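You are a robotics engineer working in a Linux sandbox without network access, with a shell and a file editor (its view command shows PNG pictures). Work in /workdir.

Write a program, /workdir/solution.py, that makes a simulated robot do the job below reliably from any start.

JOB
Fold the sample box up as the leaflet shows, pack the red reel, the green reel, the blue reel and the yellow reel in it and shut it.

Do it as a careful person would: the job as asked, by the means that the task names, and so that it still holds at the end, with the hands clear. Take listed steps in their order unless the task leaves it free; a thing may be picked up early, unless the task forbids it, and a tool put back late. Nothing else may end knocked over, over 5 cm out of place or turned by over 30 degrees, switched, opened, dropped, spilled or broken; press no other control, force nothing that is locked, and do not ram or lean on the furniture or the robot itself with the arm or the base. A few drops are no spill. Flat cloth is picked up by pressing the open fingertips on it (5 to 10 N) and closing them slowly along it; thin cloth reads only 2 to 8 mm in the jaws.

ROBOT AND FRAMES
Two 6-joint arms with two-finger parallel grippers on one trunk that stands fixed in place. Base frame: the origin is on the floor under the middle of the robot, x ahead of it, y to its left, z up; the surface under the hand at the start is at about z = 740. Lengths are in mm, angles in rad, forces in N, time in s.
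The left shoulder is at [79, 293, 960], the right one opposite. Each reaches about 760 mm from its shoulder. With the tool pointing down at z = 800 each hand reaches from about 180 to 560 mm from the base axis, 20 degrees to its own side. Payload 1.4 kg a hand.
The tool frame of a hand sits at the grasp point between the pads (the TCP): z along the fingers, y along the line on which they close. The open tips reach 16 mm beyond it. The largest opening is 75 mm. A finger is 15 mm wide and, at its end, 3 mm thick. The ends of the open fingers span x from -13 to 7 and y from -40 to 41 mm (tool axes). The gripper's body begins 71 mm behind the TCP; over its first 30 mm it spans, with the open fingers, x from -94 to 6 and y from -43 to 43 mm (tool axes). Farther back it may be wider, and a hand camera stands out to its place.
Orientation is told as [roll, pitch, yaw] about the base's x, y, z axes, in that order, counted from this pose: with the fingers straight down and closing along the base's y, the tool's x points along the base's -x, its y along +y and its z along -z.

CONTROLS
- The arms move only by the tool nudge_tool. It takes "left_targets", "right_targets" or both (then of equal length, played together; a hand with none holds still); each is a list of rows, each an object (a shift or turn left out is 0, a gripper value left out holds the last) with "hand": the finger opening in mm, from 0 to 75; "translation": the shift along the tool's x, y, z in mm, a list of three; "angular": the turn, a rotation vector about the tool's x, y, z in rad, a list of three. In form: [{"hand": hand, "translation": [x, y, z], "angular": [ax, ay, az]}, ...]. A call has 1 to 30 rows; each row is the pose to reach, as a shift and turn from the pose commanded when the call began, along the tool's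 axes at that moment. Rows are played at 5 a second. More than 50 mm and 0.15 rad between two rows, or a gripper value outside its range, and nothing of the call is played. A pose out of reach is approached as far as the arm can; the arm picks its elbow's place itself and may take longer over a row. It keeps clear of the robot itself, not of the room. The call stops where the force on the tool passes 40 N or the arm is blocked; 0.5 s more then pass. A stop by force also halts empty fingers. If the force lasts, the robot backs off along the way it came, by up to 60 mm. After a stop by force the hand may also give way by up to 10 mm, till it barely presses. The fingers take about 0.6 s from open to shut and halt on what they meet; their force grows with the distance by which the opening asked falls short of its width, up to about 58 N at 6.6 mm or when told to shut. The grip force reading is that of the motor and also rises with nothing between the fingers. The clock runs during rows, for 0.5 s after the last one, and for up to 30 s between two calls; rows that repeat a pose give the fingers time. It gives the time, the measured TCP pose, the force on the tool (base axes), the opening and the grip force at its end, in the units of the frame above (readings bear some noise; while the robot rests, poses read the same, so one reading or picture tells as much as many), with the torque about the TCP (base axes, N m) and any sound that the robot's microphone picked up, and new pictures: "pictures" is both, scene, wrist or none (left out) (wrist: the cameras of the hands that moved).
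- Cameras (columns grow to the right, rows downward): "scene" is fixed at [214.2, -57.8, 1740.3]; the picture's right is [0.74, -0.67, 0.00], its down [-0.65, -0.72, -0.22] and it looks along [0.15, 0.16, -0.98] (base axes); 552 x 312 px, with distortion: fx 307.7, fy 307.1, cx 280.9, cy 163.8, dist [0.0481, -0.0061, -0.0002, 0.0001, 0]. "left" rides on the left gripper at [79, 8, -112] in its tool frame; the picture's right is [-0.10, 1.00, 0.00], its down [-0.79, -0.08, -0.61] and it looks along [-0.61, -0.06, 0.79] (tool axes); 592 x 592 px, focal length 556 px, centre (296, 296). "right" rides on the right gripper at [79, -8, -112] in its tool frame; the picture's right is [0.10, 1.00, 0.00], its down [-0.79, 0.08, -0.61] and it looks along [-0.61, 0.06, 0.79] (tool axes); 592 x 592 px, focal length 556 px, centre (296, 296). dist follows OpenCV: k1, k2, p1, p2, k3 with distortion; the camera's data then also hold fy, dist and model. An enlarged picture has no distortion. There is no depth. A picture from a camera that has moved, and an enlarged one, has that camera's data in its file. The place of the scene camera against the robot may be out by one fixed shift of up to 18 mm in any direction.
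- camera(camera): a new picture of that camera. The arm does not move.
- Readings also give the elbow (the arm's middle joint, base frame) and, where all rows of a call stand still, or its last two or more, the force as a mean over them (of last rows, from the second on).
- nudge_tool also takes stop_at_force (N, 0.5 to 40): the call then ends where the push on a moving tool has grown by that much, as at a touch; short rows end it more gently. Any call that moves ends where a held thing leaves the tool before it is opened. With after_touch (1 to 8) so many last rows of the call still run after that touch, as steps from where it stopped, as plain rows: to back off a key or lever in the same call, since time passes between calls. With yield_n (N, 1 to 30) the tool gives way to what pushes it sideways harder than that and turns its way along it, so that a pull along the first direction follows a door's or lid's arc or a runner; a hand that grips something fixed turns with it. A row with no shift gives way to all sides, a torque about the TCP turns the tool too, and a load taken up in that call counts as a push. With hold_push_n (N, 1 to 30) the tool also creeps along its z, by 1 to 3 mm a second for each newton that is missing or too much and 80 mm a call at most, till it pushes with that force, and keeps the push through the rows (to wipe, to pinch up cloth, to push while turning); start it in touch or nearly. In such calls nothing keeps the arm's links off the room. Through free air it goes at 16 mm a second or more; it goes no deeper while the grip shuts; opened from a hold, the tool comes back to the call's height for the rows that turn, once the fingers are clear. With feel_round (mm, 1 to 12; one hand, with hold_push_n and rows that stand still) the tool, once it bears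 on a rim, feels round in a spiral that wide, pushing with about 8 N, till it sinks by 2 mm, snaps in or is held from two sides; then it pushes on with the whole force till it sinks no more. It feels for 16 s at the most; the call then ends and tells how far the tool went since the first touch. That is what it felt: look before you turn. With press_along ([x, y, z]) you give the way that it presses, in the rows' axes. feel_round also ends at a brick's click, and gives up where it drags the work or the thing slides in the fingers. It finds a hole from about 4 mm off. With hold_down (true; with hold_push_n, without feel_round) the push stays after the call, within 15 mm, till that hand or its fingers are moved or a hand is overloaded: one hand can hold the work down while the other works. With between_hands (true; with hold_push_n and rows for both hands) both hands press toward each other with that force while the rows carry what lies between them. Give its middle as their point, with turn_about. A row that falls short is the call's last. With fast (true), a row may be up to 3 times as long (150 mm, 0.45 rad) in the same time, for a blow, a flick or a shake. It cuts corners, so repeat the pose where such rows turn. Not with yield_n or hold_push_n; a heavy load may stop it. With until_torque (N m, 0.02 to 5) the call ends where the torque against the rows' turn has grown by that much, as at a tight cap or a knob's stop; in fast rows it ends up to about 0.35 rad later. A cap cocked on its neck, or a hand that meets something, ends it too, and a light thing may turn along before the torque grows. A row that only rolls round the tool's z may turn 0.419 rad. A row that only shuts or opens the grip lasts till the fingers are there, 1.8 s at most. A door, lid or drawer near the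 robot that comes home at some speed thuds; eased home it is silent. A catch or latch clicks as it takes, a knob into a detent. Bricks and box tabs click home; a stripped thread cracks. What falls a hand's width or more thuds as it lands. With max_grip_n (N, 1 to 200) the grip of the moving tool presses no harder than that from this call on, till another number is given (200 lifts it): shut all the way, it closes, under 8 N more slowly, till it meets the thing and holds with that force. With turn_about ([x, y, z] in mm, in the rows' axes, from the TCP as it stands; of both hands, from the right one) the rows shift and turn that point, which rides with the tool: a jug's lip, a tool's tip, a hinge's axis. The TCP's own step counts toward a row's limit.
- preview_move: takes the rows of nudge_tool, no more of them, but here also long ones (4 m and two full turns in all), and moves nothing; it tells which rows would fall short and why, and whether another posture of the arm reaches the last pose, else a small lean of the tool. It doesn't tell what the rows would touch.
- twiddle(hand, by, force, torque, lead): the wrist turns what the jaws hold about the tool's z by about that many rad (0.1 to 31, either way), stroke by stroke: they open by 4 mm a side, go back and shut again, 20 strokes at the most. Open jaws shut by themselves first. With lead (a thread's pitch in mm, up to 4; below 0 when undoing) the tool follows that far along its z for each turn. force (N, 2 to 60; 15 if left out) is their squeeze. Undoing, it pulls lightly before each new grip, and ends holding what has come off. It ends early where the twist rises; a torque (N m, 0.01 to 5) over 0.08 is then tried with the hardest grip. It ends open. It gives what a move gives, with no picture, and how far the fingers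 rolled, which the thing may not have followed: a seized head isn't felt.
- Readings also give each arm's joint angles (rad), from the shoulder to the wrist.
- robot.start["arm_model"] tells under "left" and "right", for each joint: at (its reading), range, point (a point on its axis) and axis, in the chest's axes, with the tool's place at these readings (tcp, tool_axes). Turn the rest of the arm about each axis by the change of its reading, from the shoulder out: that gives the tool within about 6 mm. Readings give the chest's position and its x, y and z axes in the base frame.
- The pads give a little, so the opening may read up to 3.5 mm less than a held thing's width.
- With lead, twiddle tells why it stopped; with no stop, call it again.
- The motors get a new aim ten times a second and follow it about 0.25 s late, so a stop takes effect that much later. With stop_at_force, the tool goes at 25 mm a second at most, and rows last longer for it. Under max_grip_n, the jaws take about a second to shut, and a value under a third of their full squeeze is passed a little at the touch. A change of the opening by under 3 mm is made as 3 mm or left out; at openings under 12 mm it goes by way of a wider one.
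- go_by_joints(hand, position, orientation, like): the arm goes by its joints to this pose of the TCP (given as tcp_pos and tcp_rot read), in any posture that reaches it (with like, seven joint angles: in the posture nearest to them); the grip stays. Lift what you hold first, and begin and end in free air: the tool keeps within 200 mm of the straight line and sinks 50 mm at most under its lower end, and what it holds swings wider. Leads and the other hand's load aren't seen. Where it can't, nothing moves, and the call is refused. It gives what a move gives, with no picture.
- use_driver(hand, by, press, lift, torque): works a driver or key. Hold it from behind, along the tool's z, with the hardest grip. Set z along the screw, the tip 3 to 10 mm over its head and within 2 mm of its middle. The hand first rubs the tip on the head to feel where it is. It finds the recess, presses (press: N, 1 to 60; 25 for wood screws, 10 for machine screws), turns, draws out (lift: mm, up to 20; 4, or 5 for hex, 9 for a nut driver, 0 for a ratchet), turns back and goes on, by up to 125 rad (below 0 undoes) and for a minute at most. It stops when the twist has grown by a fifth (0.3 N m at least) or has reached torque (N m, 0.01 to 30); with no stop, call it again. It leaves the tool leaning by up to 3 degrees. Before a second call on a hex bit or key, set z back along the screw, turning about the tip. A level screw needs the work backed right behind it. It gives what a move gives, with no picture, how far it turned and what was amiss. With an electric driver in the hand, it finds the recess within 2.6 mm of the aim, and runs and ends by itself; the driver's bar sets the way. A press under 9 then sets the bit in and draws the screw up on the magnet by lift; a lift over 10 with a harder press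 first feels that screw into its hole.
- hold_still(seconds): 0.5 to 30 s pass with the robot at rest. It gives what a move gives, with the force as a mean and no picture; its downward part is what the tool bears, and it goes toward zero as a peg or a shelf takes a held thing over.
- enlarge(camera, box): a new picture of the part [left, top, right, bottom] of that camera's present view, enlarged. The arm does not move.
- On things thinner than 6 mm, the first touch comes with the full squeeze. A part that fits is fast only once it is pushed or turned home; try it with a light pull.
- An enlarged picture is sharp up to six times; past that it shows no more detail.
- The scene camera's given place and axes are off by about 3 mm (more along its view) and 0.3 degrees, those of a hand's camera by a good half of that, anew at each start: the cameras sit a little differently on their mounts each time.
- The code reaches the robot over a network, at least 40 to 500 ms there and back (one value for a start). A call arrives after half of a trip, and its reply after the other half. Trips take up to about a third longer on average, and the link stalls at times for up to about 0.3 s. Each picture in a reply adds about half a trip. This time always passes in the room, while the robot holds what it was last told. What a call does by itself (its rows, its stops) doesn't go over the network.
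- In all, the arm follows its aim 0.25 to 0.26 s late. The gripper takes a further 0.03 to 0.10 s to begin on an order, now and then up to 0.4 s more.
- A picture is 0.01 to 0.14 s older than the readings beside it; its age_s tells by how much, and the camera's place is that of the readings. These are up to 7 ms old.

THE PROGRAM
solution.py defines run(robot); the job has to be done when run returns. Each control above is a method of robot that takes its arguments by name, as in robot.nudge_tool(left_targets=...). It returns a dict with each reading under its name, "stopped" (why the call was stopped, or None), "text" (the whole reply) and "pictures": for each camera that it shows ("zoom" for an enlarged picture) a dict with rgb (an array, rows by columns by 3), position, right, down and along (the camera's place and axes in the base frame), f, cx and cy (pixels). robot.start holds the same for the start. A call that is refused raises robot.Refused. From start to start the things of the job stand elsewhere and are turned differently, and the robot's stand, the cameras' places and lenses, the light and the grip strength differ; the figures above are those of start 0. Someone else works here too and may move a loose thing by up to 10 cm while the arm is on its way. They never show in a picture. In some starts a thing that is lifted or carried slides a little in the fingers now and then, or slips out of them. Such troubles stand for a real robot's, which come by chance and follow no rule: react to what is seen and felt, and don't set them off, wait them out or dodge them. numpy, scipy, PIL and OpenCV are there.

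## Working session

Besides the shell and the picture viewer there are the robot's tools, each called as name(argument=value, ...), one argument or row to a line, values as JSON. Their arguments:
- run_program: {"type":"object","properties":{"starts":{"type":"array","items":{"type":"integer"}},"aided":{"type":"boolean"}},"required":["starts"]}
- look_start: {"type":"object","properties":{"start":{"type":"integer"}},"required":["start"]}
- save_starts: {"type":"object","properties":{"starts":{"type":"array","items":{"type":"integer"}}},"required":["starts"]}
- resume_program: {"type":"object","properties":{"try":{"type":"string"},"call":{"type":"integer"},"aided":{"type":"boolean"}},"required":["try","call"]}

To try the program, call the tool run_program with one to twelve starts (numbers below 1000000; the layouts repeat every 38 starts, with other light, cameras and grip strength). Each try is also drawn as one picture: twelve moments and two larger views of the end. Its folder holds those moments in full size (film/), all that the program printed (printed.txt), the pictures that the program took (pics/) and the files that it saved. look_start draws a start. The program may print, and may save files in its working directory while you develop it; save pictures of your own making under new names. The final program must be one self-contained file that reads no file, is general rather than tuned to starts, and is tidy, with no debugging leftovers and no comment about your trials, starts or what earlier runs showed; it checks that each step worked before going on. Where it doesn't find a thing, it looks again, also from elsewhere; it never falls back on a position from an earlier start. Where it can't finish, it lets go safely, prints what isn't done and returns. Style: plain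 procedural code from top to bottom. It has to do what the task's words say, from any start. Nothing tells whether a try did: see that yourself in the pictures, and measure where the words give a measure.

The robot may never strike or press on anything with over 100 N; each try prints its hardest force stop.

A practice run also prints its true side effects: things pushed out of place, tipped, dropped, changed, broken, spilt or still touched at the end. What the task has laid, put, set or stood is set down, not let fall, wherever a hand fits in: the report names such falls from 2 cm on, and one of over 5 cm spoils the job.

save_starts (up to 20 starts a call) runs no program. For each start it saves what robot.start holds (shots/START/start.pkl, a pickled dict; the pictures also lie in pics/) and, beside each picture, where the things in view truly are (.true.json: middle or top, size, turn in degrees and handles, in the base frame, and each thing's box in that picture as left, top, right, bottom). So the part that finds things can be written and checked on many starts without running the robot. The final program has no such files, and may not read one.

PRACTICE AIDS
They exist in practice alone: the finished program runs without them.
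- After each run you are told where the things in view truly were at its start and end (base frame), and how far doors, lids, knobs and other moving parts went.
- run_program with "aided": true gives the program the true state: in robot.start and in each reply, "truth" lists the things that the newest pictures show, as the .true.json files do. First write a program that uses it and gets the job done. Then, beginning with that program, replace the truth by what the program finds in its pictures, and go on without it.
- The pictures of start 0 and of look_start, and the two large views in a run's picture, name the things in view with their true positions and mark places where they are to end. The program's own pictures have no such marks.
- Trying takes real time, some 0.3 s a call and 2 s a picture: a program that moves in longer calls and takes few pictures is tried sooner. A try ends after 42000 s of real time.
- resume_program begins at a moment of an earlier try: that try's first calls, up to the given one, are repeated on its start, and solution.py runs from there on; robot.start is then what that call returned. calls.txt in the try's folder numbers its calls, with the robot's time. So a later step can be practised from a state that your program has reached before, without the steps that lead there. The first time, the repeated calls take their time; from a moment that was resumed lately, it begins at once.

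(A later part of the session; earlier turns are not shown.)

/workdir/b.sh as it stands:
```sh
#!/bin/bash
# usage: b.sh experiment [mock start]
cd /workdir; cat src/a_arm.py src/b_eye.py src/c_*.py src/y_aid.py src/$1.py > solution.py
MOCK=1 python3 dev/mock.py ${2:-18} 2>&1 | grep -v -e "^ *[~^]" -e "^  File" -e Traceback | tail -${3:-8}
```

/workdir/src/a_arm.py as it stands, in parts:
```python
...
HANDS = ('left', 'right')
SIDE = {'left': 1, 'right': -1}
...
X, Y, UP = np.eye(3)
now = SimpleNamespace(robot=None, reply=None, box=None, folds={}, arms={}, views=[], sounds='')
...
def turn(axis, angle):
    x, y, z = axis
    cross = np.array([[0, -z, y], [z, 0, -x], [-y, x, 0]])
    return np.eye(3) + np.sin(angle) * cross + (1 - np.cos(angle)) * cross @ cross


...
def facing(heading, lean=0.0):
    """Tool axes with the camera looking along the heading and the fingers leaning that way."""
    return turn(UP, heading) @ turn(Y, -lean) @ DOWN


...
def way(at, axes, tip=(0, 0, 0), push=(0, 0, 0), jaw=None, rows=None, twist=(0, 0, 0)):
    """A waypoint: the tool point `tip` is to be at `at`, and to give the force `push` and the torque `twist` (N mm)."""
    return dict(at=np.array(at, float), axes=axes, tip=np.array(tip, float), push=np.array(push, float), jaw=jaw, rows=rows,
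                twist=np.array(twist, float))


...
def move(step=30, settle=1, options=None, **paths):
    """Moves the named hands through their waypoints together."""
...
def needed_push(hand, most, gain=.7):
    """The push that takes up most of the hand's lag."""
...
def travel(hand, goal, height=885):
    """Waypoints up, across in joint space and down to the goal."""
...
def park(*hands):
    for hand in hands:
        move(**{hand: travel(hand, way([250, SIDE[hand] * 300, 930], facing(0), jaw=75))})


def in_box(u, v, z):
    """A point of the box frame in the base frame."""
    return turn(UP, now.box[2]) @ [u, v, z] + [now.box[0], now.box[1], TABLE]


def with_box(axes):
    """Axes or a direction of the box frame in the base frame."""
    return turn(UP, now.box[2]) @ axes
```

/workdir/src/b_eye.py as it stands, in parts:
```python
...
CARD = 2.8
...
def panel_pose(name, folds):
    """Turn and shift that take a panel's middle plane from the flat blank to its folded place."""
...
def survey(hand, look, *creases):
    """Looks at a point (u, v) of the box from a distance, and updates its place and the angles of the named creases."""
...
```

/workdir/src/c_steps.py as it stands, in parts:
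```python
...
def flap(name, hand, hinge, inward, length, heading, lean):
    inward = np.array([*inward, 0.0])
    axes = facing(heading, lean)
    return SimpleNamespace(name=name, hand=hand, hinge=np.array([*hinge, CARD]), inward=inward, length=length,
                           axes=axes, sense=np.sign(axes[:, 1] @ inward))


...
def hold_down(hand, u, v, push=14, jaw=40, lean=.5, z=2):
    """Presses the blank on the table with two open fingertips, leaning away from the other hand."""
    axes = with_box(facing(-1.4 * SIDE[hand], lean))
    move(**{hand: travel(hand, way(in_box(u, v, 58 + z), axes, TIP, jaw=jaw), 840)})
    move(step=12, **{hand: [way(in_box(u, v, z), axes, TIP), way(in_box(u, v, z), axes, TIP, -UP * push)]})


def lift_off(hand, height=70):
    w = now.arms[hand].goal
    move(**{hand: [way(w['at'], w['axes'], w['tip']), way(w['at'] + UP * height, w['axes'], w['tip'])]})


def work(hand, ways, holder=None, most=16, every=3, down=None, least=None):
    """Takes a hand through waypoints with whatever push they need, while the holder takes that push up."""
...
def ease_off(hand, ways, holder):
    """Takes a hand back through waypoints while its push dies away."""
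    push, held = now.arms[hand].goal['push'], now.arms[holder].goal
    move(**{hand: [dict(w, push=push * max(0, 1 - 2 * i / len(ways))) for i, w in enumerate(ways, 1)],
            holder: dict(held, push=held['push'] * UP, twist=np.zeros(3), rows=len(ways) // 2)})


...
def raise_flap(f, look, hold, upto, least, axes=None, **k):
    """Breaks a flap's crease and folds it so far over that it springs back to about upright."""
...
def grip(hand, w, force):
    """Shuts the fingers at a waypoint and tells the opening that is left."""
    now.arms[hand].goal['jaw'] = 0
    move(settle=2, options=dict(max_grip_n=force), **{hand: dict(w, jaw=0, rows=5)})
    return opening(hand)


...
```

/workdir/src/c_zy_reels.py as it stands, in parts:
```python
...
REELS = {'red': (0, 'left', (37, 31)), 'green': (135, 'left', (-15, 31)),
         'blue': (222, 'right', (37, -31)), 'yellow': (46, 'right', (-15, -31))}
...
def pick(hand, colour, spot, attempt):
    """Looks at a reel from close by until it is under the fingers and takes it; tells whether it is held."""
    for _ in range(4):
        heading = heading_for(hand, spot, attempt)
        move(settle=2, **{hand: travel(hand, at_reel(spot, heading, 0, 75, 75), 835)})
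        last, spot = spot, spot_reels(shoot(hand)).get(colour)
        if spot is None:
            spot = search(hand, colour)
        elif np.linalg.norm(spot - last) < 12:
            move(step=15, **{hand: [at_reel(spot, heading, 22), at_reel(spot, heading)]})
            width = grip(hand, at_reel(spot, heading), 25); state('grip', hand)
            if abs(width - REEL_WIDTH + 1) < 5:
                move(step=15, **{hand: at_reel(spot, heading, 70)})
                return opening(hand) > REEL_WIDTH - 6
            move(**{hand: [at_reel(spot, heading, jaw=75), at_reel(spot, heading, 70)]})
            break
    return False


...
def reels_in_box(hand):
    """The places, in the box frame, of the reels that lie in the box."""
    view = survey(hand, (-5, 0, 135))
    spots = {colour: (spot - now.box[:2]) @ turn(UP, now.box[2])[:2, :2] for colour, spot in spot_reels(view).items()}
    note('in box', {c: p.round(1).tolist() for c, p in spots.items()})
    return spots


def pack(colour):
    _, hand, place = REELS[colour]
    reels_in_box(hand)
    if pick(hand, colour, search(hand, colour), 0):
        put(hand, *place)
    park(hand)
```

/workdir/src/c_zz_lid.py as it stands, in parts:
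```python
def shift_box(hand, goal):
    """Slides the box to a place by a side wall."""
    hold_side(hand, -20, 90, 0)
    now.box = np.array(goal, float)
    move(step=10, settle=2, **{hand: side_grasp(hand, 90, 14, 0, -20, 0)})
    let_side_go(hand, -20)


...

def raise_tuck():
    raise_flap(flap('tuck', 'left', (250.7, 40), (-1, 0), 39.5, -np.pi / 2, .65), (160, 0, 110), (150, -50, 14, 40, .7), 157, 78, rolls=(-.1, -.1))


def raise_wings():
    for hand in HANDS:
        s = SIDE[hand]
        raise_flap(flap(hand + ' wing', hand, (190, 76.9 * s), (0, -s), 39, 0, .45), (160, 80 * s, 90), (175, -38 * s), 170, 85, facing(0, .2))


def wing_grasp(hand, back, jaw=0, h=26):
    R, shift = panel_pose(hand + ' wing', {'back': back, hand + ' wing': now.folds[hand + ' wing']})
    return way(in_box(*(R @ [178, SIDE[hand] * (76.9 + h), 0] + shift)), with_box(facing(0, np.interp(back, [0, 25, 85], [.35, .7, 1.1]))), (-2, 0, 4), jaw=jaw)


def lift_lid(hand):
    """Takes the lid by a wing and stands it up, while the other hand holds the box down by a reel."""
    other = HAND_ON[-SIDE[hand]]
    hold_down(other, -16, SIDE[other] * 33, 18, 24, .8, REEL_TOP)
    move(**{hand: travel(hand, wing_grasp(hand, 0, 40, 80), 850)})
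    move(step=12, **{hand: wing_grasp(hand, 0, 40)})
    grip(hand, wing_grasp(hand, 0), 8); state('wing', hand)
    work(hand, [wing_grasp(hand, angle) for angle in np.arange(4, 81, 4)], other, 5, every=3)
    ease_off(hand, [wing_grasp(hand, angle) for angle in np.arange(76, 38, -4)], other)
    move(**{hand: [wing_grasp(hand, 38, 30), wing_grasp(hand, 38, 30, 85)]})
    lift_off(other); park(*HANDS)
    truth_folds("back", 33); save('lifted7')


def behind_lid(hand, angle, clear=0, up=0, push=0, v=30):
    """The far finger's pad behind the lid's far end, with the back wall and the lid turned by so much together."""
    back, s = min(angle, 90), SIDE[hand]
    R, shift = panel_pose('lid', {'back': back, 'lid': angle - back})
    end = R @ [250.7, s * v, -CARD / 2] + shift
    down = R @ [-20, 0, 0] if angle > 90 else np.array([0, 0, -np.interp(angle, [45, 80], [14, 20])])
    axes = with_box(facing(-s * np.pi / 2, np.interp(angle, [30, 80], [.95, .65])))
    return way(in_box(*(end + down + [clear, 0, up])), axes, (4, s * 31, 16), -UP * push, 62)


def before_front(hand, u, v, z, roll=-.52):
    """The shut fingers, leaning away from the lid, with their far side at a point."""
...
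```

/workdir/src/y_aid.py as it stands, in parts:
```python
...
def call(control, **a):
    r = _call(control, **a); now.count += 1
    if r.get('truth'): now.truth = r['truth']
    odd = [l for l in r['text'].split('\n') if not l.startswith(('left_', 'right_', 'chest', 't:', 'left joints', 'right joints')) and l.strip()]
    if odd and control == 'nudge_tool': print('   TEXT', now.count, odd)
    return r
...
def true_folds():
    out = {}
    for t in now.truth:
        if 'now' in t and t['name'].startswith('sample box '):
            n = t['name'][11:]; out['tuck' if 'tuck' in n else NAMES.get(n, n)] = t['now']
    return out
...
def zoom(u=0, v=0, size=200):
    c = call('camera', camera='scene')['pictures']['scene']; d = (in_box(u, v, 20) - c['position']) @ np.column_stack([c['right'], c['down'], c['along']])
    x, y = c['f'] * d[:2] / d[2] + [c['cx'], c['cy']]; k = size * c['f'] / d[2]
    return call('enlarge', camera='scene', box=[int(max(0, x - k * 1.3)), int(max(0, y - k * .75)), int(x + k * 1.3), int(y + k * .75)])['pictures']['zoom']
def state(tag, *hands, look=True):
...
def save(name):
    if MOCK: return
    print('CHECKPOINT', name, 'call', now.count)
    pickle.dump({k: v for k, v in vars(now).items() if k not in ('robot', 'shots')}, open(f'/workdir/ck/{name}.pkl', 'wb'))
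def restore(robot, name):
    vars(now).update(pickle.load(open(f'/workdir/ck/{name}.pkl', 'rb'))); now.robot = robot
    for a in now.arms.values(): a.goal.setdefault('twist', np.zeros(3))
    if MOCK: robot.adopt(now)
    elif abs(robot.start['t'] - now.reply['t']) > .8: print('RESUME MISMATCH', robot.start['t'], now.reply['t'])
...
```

resume_program(
  try="092_start7",
  call=637,
  aided=true,
)

```text
start 7: the program ran to its end; ended at 1394 s after 29 calls; force stops 0; side effects: none; picture: runs/093_start7/film.png
truly, at the start (base frame, mm): sample box middle [306.0, -21.0, 741.0], turned -90.0 degrees; reel middle [336.0, 304.0, 754.0], turned 93.0 degrees; sample box inside top [307.0, -21.0, 743.0], turned -90.0 degrees; reel middle [246.0, 299.0, 754.0], turned 93.0 degrees; reel middle [303.0, -382.0, 754.0], turned -19.0 degrees; reel middle [332.0, -297.0, 754.0], turned -19.0 degrees; sample box left side middle [305.0, 85.0, 741.0], turned to -0.0 degrees (shut 90.0, open 0.0); sample box right back ear middle [401.0, -126.0, 741.0], turned to 0.0 degrees (shut 90.0, open 0.0); sample box right side middle [306.0, -126.0, 741.0], turned to -0.0 degrees (shut 90.0, open 0.0); sample box left back ear middle [400.0, 85.0, 741.0], turned to 0.0 degrees (shut 90.0, open 0.0); sample box left front ear middle [207.0, 84.0, 741.0], turned to -0.0 degrees (shut 90.0, open 0.0); sample box back wall middle [401.0, -20.0, 741.0], turned to -0.0 degrees (shut 90.0, open 0.0); sample box right lid wing middle [495.0, -115.0, 741.0], turned to 0.0 degrees (shut 90.0, open 0.0); sample box right front ear middle [209.0, -127.0, 741.0], turned to -0.0 degrees (shut 90.0, open 0.0); sample box front wall middle [210.0, -21.0, 741.0],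 turned to -0.0 degrees (shut 90.0, open 0.0); second sample tray middle [318.0, -340.0, 746.0], turned -19.0 degrees
truly, at the end (base frame, mm): sample box middle [369.0, 6.0, 741.0], turned -85.0 degrees; reel middle [357.0, -27.0, 753.0], turned -13.0 degrees; first sample tray middle [291.0, 301.0, 746.0], turned 93.0 degrees; second sample tray middle [318.0, -340.0, 746.0], turned -19.0 degrees; sample box left lid wing middle [365.0, 83.0, 780.0], turned to 90.7 degrees (shut 90.0, open 0.0); sample box left side middle [362.0, 87.0, 766.0], turned to 89.5 degrees (shut 90.0, open 0.0); sample box right lid wing middle [379.0, -70.0, 780.0], turned to 92.7 degrees (shut 90.0, open 0.0); sample box right side middle [377.0, -75.0, 766.0], turned to 89.5 degrees (shut 90.0, open 0.0); sample box wall top middle [301.0, 0.0, 790.0], turned to 87.2 degrees (shut 90.0, open 0.0); sample box lid flap middle [310.0, 0.0, 786.0], turned to 91.2 degrees (shut 90.0, open 0.0); sample box front wall middle [298.0, -1.0, 766.0], turned to 89.4 degrees (shut 90.0, open 0.0); sample box inner wall middle [305.0, 0.0, 766.0], turned to 91.9 degrees (shut 90.0, open 0.0); sample box lid middle [377.0, 7.0, 797.0], turned to 86.3 degrees (shut 90.0, open 0.0); sample box right back ear middle [442.0, -42.0, 766.0], turned to 89.4 degrees (shut 90.0, open 0.0); sample box back wall middle [442.0, 13.0, 766.0], turned to 86.8 degrees (shut 90.0, open 0.0)
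truly, parts that move: sample box left side turns from 90 (shut) to 0 (open) degrees: -0 at the start, -0 to 89.6 on the way, 89.5 at the end; sample box right back ear turns from 90 (shut) to 0 (open) degrees: 0 at the start, 0 to 89.4 on the way, 89.4 at the end; sample box right side turns from 90 (shut) to 0 (open) degrees: -0 at the start, -0 to 89.6 on the way, 89.5 at the end; sample box left back ear turns from 90 (shut) to 0 (open) degrees: 0 at the start, 0 to 91.4 on the way, 89.5 at the end; sample box left front ear turns from 90 (shut) to 0 (open) degrees: -0 at the start, -0 to -0 on the way, -0 at the end; sample box back wall turns from 90 (shut) to 0 (open) degrees: -0 at the start, -0 to 90.5 on the way, 86.8 at the end; sample box right lid wing turns from 90 (shut) to 0 (open) degrees: 0 at the start, 0 to 92.7 on the way, 92.7 at the end; sample box right front ear turns from 90 (shut) to 0 (open) degrees: -0 at the start, -0 to 89.6 on the way, 89.6 at the end
hard #639 l e[-6,4,-7] F[1,0,20] o61.9 g0 | 369,6,741 y5 t0 rfe=90 tuck=88 
waited #646 l e[-5,4,-8] F[0,0,19] o61.9 g0 | 369,6,741 y5 t0  
level #648 l e[-5,6,-9] F[-2,1,0] o61.9 g0 | 369,6,741 y5 t0  
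up 5 #654 l e[-3,3,-2] F[0,0,-2] o61.9 g0 | 369,6,741 y5 t0 lbe=90 lid=89 tuck=90 
up 10 #656 l e[-1,2,0] F[0,-1,-2] o61.9 g0 | 369,6,741 y5 t0 lid=86 tuck=91 
up 20 #658 l e[0,3,0] F[0,1,-2] o61.9 g0 | 369,6,741 y5 t0  
up 40 #660 l e[0,3,-1] F[0,0,-3] o61.9 g0 | 369,6,741 y5 t0  
up 70 #662 l e[0,2,-1] F[1,-2,-3] o61.9 g0 | 369,6,741 y5 t0  
end #666 | 369,6,741 y5 t0
```

```bash
cd /workdir; cat > src/e5.py <<'E'
def run(robot):
    restore(robot, 'pressed7'); hand, other, s = 'left', 'right', 1
    move(**{hand: dict(behind_lid(hand, 180, push=20, v=40), rows=5)}); state('hard', hand)
    move(**{hand: dict(behind_lid(hand, 180, push=0, v=40), rows=6)}); state('level', hand)
    for up in 5, 10, 20, 40:
        move(step=3, **{hand: [behind_lid(hand, 180, up=up, v=40)]}); state('up %d' % up, hand)
    for k in range(3):
        move(step=3, **{hand: [behind_lid(hand, 180, v=40), behind_lid(hand, 180, v=40, push=5)]}); state('again', hand)
        for _ in range(2): call('hold_still', seconds=30)
        move(**{hand: dict(behind_lid(hand, 180, push=0, v=40), rows=6)})
        move(step=3, **{hand: [behind_lid(hand, 180, up=25, v=40)]}); state('up', hand)
    park('left'); zoom(); state('end')
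E
./b.sh e5 7 9 | cut -c1-200
```

```text
mock ok 24 calls
```

resume_program(
  try="092_start7",
  call=637,
  aided=true,
)

```text
start 7: the program ran to its end; ended at 1416 s after 37 calls; force stops 0; side effects: none; picture: runs/094_start7/film.png
truly, at the start (base frame, mm): sample box middle [306.0, -21.0, 741.0], turned -90.0 degrees; reel middle [336.0, 304.0, 754.0], turned 93.0 degrees; sample box inside top [307.0, -21.0, 743.0], turned -90.0 degrees; reel middle [246.0, 299.0, 754.0], turned 93.0 degrees; reel middle [303.0, -382.0, 754.0], turned -19.0 degrees; reel middle [332.0, -297.0, 754.0], turned -19.0 degrees; sample box left side middle [305.0, 85.0, 741.0], turned to -0.0 degrees (shut 90.0, open 0.0); sample box right back ear middle [401.0, -126.0, 741.0], turned to 0.0 degrees (shut 90.0, open 0.0); sample box right side middle [306.0, -126.0, 741.0], turned to -0.0 degrees (shut 90.0, open 0.0); sample box left back ear middle [400.0, 85.0, 741.0], turned to 0.0 degrees (shut 90.0, open 0.0); sample box left front ear middle [207.0, 84.0, 741.0], turned to -0.0 degrees (shut 90.0, open 0.0); sample box back wall middle [401.0, -20.0, 741.0], turned to -0.0 degrees (shut 90.0, open 0.0); sample box right lid wing middle [495.0, -115.0, 741.0], turned to 0.0 degrees (shut 90.0, open 0.0); sample box right front ear middle [209.0, -127.0, 741.0], turned to -0.0 degrees (shut 90.0, open 0.0); sample box front wall middle [210.0, -21.0, 741.0], turned to -0.0 degrees (shut 90.0, open 0.0); second sample tray middle [318.0, -340.0, 746.0], turned -19.0 degrees
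truly, at the end (base frame, mm): sample box middle [369.0, 6.0, 741.0], turned -85.0 degrees; first sample tray middle [291.0, 301.0, 746.0], turned 93.0 degrees; second sample tray middle [318.0, -340.0, 746.0], turned -19.0 degrees; sample box left lid wing middle [365.0, 83.0, 781.0], turned to 90.7 degrees (shut 90.0, open 0.0); sample box left side middle [362.0, 87.0, 766.0], turned to 89.6 degrees (shut 90.0, open 0.0); sample box right lid wing middle [379.0, -70.0, 781.0], turned to 92.2 degrees (shut 90.0, open 0.0); sample box left front ear middle [296.0, 52.0, 766.0], turned to 89.6 degrees (shut 90.0, open 0.0); sample box right side middle [377.0, -76.0, 766.0], turned to 89.6 degrees (shut 90.0, open 0.0); sample box wall top middle [301.0, 0.0, 790.0], turned to 87.2 degrees (shut 90.0, open 0.0); sample box lid flap middle [310.0, 0.0, 788.0], turned to 91.5 degrees (shut 90.0, open 0.0); sample box front wall middle [298.0, -1.0, 766.0], turned to 89.4 degrees (shut 90.0, open 0.0); sample box inner wall middle [305.0, 0.0, 766.0], turned to 91.9 degrees (shut 90.0, open 0.0); sample box lid middle [378.0, 7.0, 798.0], turned to 85.5 degrees (shut 90.0, open 0.0); sample box right back ear middle [443.0, -42.0, 766.0], turned to 89.4 degrees (shut 90.0, open 0.0); sample box back wall middle [442.0, 12.0, 766.0], turned to 86.7 degrees (shut 90.0, open 0.0)
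truly, parts that move: sample box left side turns from 90 (shut) to 0 (open) degrees: -0 at the start, -0 to 89.6 on the way, 89.6 at the end; sample box right back ear turns from 90 (shut) to 0 (open) degrees: 0 at the start, 0 to 89.4 on the way, 89.4 at the end; sample box right side turns from 90 (shut) to 0 (open) degrees: -0 at the start, -0 to 89.6 on the way, 89.6 at the end; sample box left back ear turns from 90 (shut) to 0 (open) degrees: 0 at the start, 0 to 0 on the way, 0 at the end; sample box left front ear turns from 90 (shut) to 0 (open) degrees: -0 at the start, -0 to 89.6 on the way, 89.6 at the end; sample box back wall turns from 90 (shut) to 0 (open) degrees: -0 at the start, -0 to 86.7 on the way, 86.7 at the end; sample box right lid wing turns from 90 (shut) to 0 (open) degrees: 0 at the start, 0 to 92.7 on the way, 92.2 at the end; sample box right front ear turns from 90 (shut) to 0 (open) degrees: -0 at the start, -0 to -0 on the way, -0 at the end
hard #639 l e[-6,4,-7] F[1,0,20] o61.9 g0 tuck=88 
level #641 l e[-6,6,-9] F[-2,2,1] o61.9 g0  
up 5 #643 l e[-3,3,-2] F[0,1,-3] o61.9 g0 lid=89 tuck=90 
up 10 #645 l e[0,1,0] F[1,0,-2] o61.9 g0 lid=87 tuck=91 
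up 20 #647 l e[0,3,0] F[0,-1,-3] o61.9 g0  
up 40 #649 l e[0,3,-1] F[-1,-1,-3] o61.9 g0  
again #651 l e[-7,7,-8] F[1,0,5] o61.9 g0 lid=93 tuck=87 
up #656 l e[0,3,-1] F[-1,0,-2] o61.9 g0 lid=86 tuck=91 
again #658 l e[-6,6,-8] F[2,0,4] o61.9 g0 lid=93 tuck=87 
up #663 l e[0,3,0] F[0,0,-2] o61.9 g0 lid=86 tuck=91 
again #665 l e[-6,6,-8] F[0,1,5] o61.9 g0 lid=93 tuck=87 
up #670 l e[-1,3,-1] F[0,0,-3] o61.9 g0 lid=86 tuck=92 
end #674 | 369,6,741 y5 t0 back=87
```

```bash
cd /workdir; cat > src/e5.py <<'E'
def run(robot):
    restore(robot, 'pressed7'); hand, other, s = 'left', 'right', 1
    def trial(push, slow, top=30):
        move(step=3, **{hand: [behind_lid(hand, 180, v=40), dict(behind_lid(hand, 180, push=push, v=40), rows=5)]}); state('push %d' % push, hand)
        move(**{hand: dict(behind_lid(hand, 180, push=0, v=40), rows=6 if slow else 1)})
        move(step=3 if slow else 10, **{hand: [behind_lid(hand, 180, up=top, v=40)]}); now.shown.pop('lid'); state('up slow=%d' % slow, hand)
        return true_folds().get('lid', 0) > 84
    move(**{hand: dict(behind_lid(hand, 180, push=0, v=40), rows=6)})
    move(step=3, **{hand: [behind_lid(hand, 180, up=24, v=40)]}); state('up', hand)
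    if true_folds().get('lid', 0) > 84: trial(6, False)
    else:
        for push in 9, 12, 15, 20:
            if trial(push, True, 24): break
        trial(6, False)
    park('left'); zoom(0, 0, 100); state('end')
E
./b.sh e5 7 2 | cut -c1-200
```

```text
mock ok 8 calls
```

resume_program(
  try="092_start7",
  call=637,
  aided=true,
)

```text
start 7: the program ran to its end; ended at 1223 s after 22 calls; force stops 0; side effects: none; picture: runs/095_start7/film.png
truly, at the start (base frame, mm): sample box middle [306.0, -21.0, 741.0], turned -90.0 degrees; reel middle [336.0, 304.0, 754.0], turned 93.0 degrees; sample box inside top [307.0, -21.0, 743.0], turned -90.0 degrees; reel middle [246.0, 299.0, 754.0], turned 93.0 degrees; reel middle [303.0, -382.0, 754.0], turned -19.0 degrees; reel middle [332.0, -297.0, 754.0], turned -19.0 degrees; sample box left side middle [305.0, 85.0, 741.0], turned to -0.0 degrees (shut 90.0, open 0.0); sample box right back ear middle [401.0, -126.0, 741.0], turned to 0.0 degrees (shut 90.0, open 0.0); sample box right side middle [306.0, -126.0, 741.0], turned to -0.0 degrees (shut 90.0, open 0.0); sample box left back ear middle [400.0, 85.0, 741.0], turned to 0.0 degrees (shut 90.0, open 0.0); sample box left front ear middle [207.0, 84.0, 741.0], turned to -0.0 degrees (shut 90.0, open 0.0); sample box back wall middle [401.0, -20.0, 741.0], turned to -0.0 degrees (shut 90.0, open 0.0); sample box right lid wing middle [495.0, -115.0, 741.0], turned to 0.0 degrees (shut 90.0, open 0.0); sample box right front ear middle [209.0, -127.0, 741.0], turned to -0.0 degrees (shut 90.0, open 0.0); sample box front wall middle [210.0, -21.0, 741.0], turned to -0.0 degrees (shut 90.0, open 0.0); second sample tray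 middle [318.0, -340.0, 746.0], turned -19.0 degrees
truly, at the end (base frame, mm): sample box middle [369.0, 6.0, 741.0], turned -85.0 degrees; reel middle [404.0, 42.0, 753.0], turned 96.0 degrees; sample box inside top [371.0, 6.0, 743.0], turned -85.0 degrees; reel middle [346.0, 40.0, 753.0], turned -171.0 degrees; reel middle [411.0, -25.0, 753.0], turned 46.0 degrees; reel middle [357.0, -27.0, 753.0], turned -13.0 degrees; first sample tray middle [291.0, 301.0, 746.0], turned 93.0 degrees; second sample tray middle [318.0, -340.0, 746.0], turned -19.0 degrees; sample box left lid wing middle [426.0, 88.0, 840.0], turned to 90.7 degrees (shut 90.0, open 0.0); sample box left side middle [362.0, 87.0, 766.0], turned to 89.6 degrees (shut 90.0, open 0.0); sample box right side middle [377.0, -75.0, 766.0], turned to 89.6 degrees (shut 90.0, open 0.0); sample box left front ear middle [296.0, 52.0, 766.0], turned to 89.6 degrees (shut 90.0, open 0.0); sample box right lid wing middle [440.0, -64.0, 840.0], turned to 92.2 degrees (shut 90.0, open 0.0); sample box wall top middle [301.0, 0.0, 790.0], turned to 87.2 degrees (shut 90.0, open 0.0); sample box lid flap middle [413.0, 10.0, 902.0], turned to 85.3 degrees (shut 90.0, open 0.0); sample box front wall middle [298.0, -1.0, 766.0], turned to 89.4 degrees (shut 90.0, open 0.0)
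truly, parts that move: sample box left side turns from 90 (shut) to 0 (open) degrees: -0 at the start, -0 to 89.6 on the way, 89.6 at the end; sample box right back ear turns from 90 (shut) to 0 (open) degrees: 0 at the start, 0 to 0 on the way, 0 at the end; sample box right side turns from 90 (shut) to 0 (open) degrees: -0 at the start, -0 to 89.6 on the way, 89.6 at the end; sample box left back ear turns from 90 (shut) to 0 (open) degrees: 0 at the start, 0 to 0 on the way, 0 at the end; sample box left front ear turns from 90 (shut) to 0 (open) degrees: -0 at the start, -0 to 89.6 on the way, 89.6 at the end; sample box back wall turns from 90 (shut) to 0 (open) degrees: -0 at the start, -0 to -0 on the way, -0 at the end; sample box right lid wing turns from 90 (shut) to 0 (open) degrees: 0 at the start, 0 to 92.7 on the way, 92.2 at the end; sample box right front ear turns from 90 (shut) to 0 (open) degrees: -0 at the start, -0 to -0 on the way, -0 at the end
up #640 l e[0,2,0] F[1,-1,-2] o61.9 g0 | 369,6,741 y5 t0 lid=80 
push 9 #642 l e[-6,6,-8] F[0,0,9] o61.9 g0 lid=93 tuck=87 
up slow=1 #645 l e[0,3,-1] F[-1,0,-2] o61.9 g0 lid=84 tuck=92 
push 12 #647 l e[-3,6,-7] F[0,-1,12] o61.9 g0 lid=93 tuck=87 
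up slow=1 #650 l e[-1,2,-1] F[1,0,-3] o61.9 g0 lid=87 tuck=91 
push 6 #652 l e[-4,4,-7] F[0,0,6] o61.9 g0 lid=94 tuck=86 
up slow=0 #655 l e[1,2,0] F[0,0,-2] o61.9 g0 | 369,6,741 y5 t0 lid=78 tuck=89 
end #659 | 369,6,741 y5 t0 tuck=85
```

```bash
cd /workdir; python3 - <<'E'
s=open('src/c_zz_lid.py').read()
s=s[:s.index('def raise_tuck')]+'''def raise_tuck():
    raise_flap(flap('tuck', 'left', (250.7, 40), (-1, 0), 39.5, -np.pi / 2, .65), (160, 0, 110), (150, -50, 14, 40, .7), 155, 74, rolls=(-.1, -.1))


def raise_wing(hand, upto, least):
    s = SIDE[hand]
    raise_flap(flap(hand + ' wing', hand, (190, 76.9 * s), (0, -s), 39, 0, .45), (160, 80 * s, 90), (175, -38 * s), upto, least, facing(0, .2))


def wing_grasp(back, jaw=0, h=26):
    R, shift = panel_pose('left wing', {'back': back, 'left wing': now.folds['left wing']})
    return way(in_box(*(R @ [178, 76.9 + h, 0] + shift)), with_box(facing(0, np.interp(back, [0, 85], [.2, 1.1]))), (-2, 0, 4), jaw=jaw)


def break_back():
    """Takes the lid by a wing and stands it up once, while the other hand holds the box down."""
    hold_down('right', -10, -24, 20, 24, .7)
    move(left=travel('left', wing_grasp(0, 40, 80), 850))
    move(step=12, left=wing_grasp(0, 40))
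    grip('left', wing_grasp(0), 8); state('wing', 'left')
    work('left', [wing_grasp(angle) for angle in np.arange(4, 89, 4)], 'right', 5, every=7)
    ease_off('left', [wing_grasp(angle) for angle in np.arange(84, 38, -4)], 'right')
    move(left=[wing_grasp(38, 30), wing_grasp(38, 30, 85)])
    lift_off('right'); park(*HANDS)
    now.folds['back'] = 35


def behind_lid(angle, clear=0, up=0, push=0):
    """The far finger's pad behind the lid's far end, with the back wall and the lid turned by so much together."""
    back = min(angle, 90)
    R, shift = panel_pose('lid', {'back': back, 'lid': angle - back})
    end = R @ [250.7, np.interp(angle, [130, 155], [30, 40]), -CARD / 2] + shift
    down = R @ [-20, 0, 0] if angle > 90 else np.array([0, 0, -np.interp(angle, [45, 80], [14, 20])])
    axes = with_box(facing(-np.pi / 2, np.interp(angle, [30, 80], [.95, .65])))
    return way(in_box(*(end + down + [clear, 0, up])), axes, (4, 31, 16), -UP * push, 62)


def before_front(u, v, z):
    """The right hand's shut fingers, leaning away from the lid, with their far side at a point."""
    return way(in_box(u, v, z), with_box(turn(Y, -.52) @ facing(np.pi / 2, .68)), (4, -3, 16), jaw=0)


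def beside_wing(angle, v):
    """The right hand's shut fingers, pointing at the right wing from outside."""
    R, shift = panel_pose('lid', {'back': 90, 'lid': angle - 90})
    return way(in_box(*(R @ [205, v, 27] + shift)), with_box(facing(np.pi / 2, 1.05)), (-8, 0, 16), jaw=0)


def push_lid(angles, guide=None, back=0):
    """Takes the lid through the angles with the left hand, while the right hand guides a flap."""
    for angle in angles:
        paths = dict(left=dict(behind_lid(angle, back), push=needed_push('left', 4)))
        move(**paths, **({'right': guide(angle)} if guide else {}))
    state('lid %d' % angle, 'left', 'right')


def shut_lid():
    start = now.folds['back']
    grip('right', now.arms['right'].goal, 200)
    move(step=12, right=travel('right', before_front(-83, 10, 70), 850) + [before_front(-83, 10, 36), before_front(-75, 10, 36)])
    move(step=15, left=travel('left', behind_lid(start, 14, 50), 915) + [behind_lid(start, 14), behind_lid(start)]); state('behind', 'left', 'right')
    push_lid(np.arange(start + 3, 126, 3)); push_lid([128]); save('over7')
    aside = before_front(-90, -120, 80)
    move(right=[before_front(-80, 5, 33), before_front(-83, -50, 36), aside, beside_wing(128, -115)])
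    move(step=6, right=beside_wing(128, -76)); state('wing', 'left', 'right')
    push_lid(np.arange(130, 141, 2.5), lambda angle: beside_wing(angle, -76))
    push_lid(np.arange(142.5, 151, 2.5), lambda angle: beside_wing(angle, -76))
    move(right=[beside_wing(150, -115), aside, before_front(-90, -45, 70)]); state('free', 'left', 'right')
    push_lid([153, 156, 158], back=4); save('guide7')
    move(step=8, right=before_front(-49, -45, 70)); state('tuck', 'left', 'right')
    push_lid(np.arange(160, 171, 2.5), back=4)
    move(step=8, right=before_front(-85, -45, 70)); park('right')
    push_lid(np.arange(172, 181, 2)); save('down7')
    move(left=dict(behind_lid(180, push=12), rows=5)); state('pressed', 'left')
    move(left=dict(behind_lid(180, -6), rows=6))
    move(step=3, left=behind_lid(180, -12, 20)); state('off', 'left')
    park('left')
'''
open('src/c_zz_lid.py','w').write(s)
E
cat > src/e5.py <<'E'
def run(robot):
    restore(robot, 'lock7'); now.folds.update({'right front ear': 90, 'left front ear': 90, 'inner': 92, 'top': 87})
    raise_tuck(); raise_wing('left', 170, 85); save('tuck7'); raise_wing('right', 132, 58); save('flaps7')
    break_back(); survey('left', (-5, 0, 135)); state('broken')
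    shift_box('left', (376, 0, 0)); park('left')
    global note; n = note; note = lambda *a: None
    for colour in REELS: pack(colour)
    note = n
    reels_in_box('left'); survey('left', (125, 0, 120), 'back'); park('left'); state('packed'); save('packed7')
    shut_lid(); zoom(0, 0, 100); state('end')
E
sed -i "s/; state('grip', hand)//; /state('put', hand)/d" src/c_zy_reels.py
GAP=14 ./b.sh e5 7 19 | cut -c1-200
```

```text
   MOCK 146 right {'platform'} -33 [193.0, -114.0, 709.0]
   MOCK 147 right {'platform'} -33 [193.0, -114.0, 709.0]
   MOCK 148 right {'platform'} -33 [193.0, -114.0, 709.0]
   MOCK 149 right {'platform'} -33 [193.0, -114.0, 709.0]
   MOCK 150 right {'platform'} -33 [193.0, -114.0, 709.0]
   MOCK 151 right {'platform'} -33 [193.0, -114.0, 709.0]
   MOCK 152 right {'platform'} -33 [193.0, -114.0, 709.0]
   MOCK 153 right {'platform'} -33 [193.0, -114.0, 709.0]
   MOCK 154 right {'platform'} -33 [193.0, -114.0, 709.0]
   MOCK 155 right {'platform'} -33 [193.0, -114.0, 709.0]
   MOCK 156 left {'platform'} -3 [319.0, 79.0, 855.0]
   MOCK 156 right {'platform'} -33 [193.0, -114.0, 709.0]
   MOCK 157 left {'platform'} -9 [312.0, 79.0, 856.0]
   MOCK 157 right {'platform'} -33 [193.0, -114.0, 709.0]
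   MOCK 158 right {'platform'} -33 [193.0, -114.0, 709.0]
   MOCK 160 right {'platform'} -19 [213.0, -85.0, 720.0]
   room left 501 0.03 [459.  -3. 885.] [0.61 1.14 0.37 1.51 1.65 0.59]
   ARMS 264 14 [[346.0, 40.0, 898.0], [291.0, 9.0, 788.0]] ([(3, -24, 23, -29), (3, -84, 65, -62)], [288.0, 37.0, 935.0])
mock ok 299 calls
```

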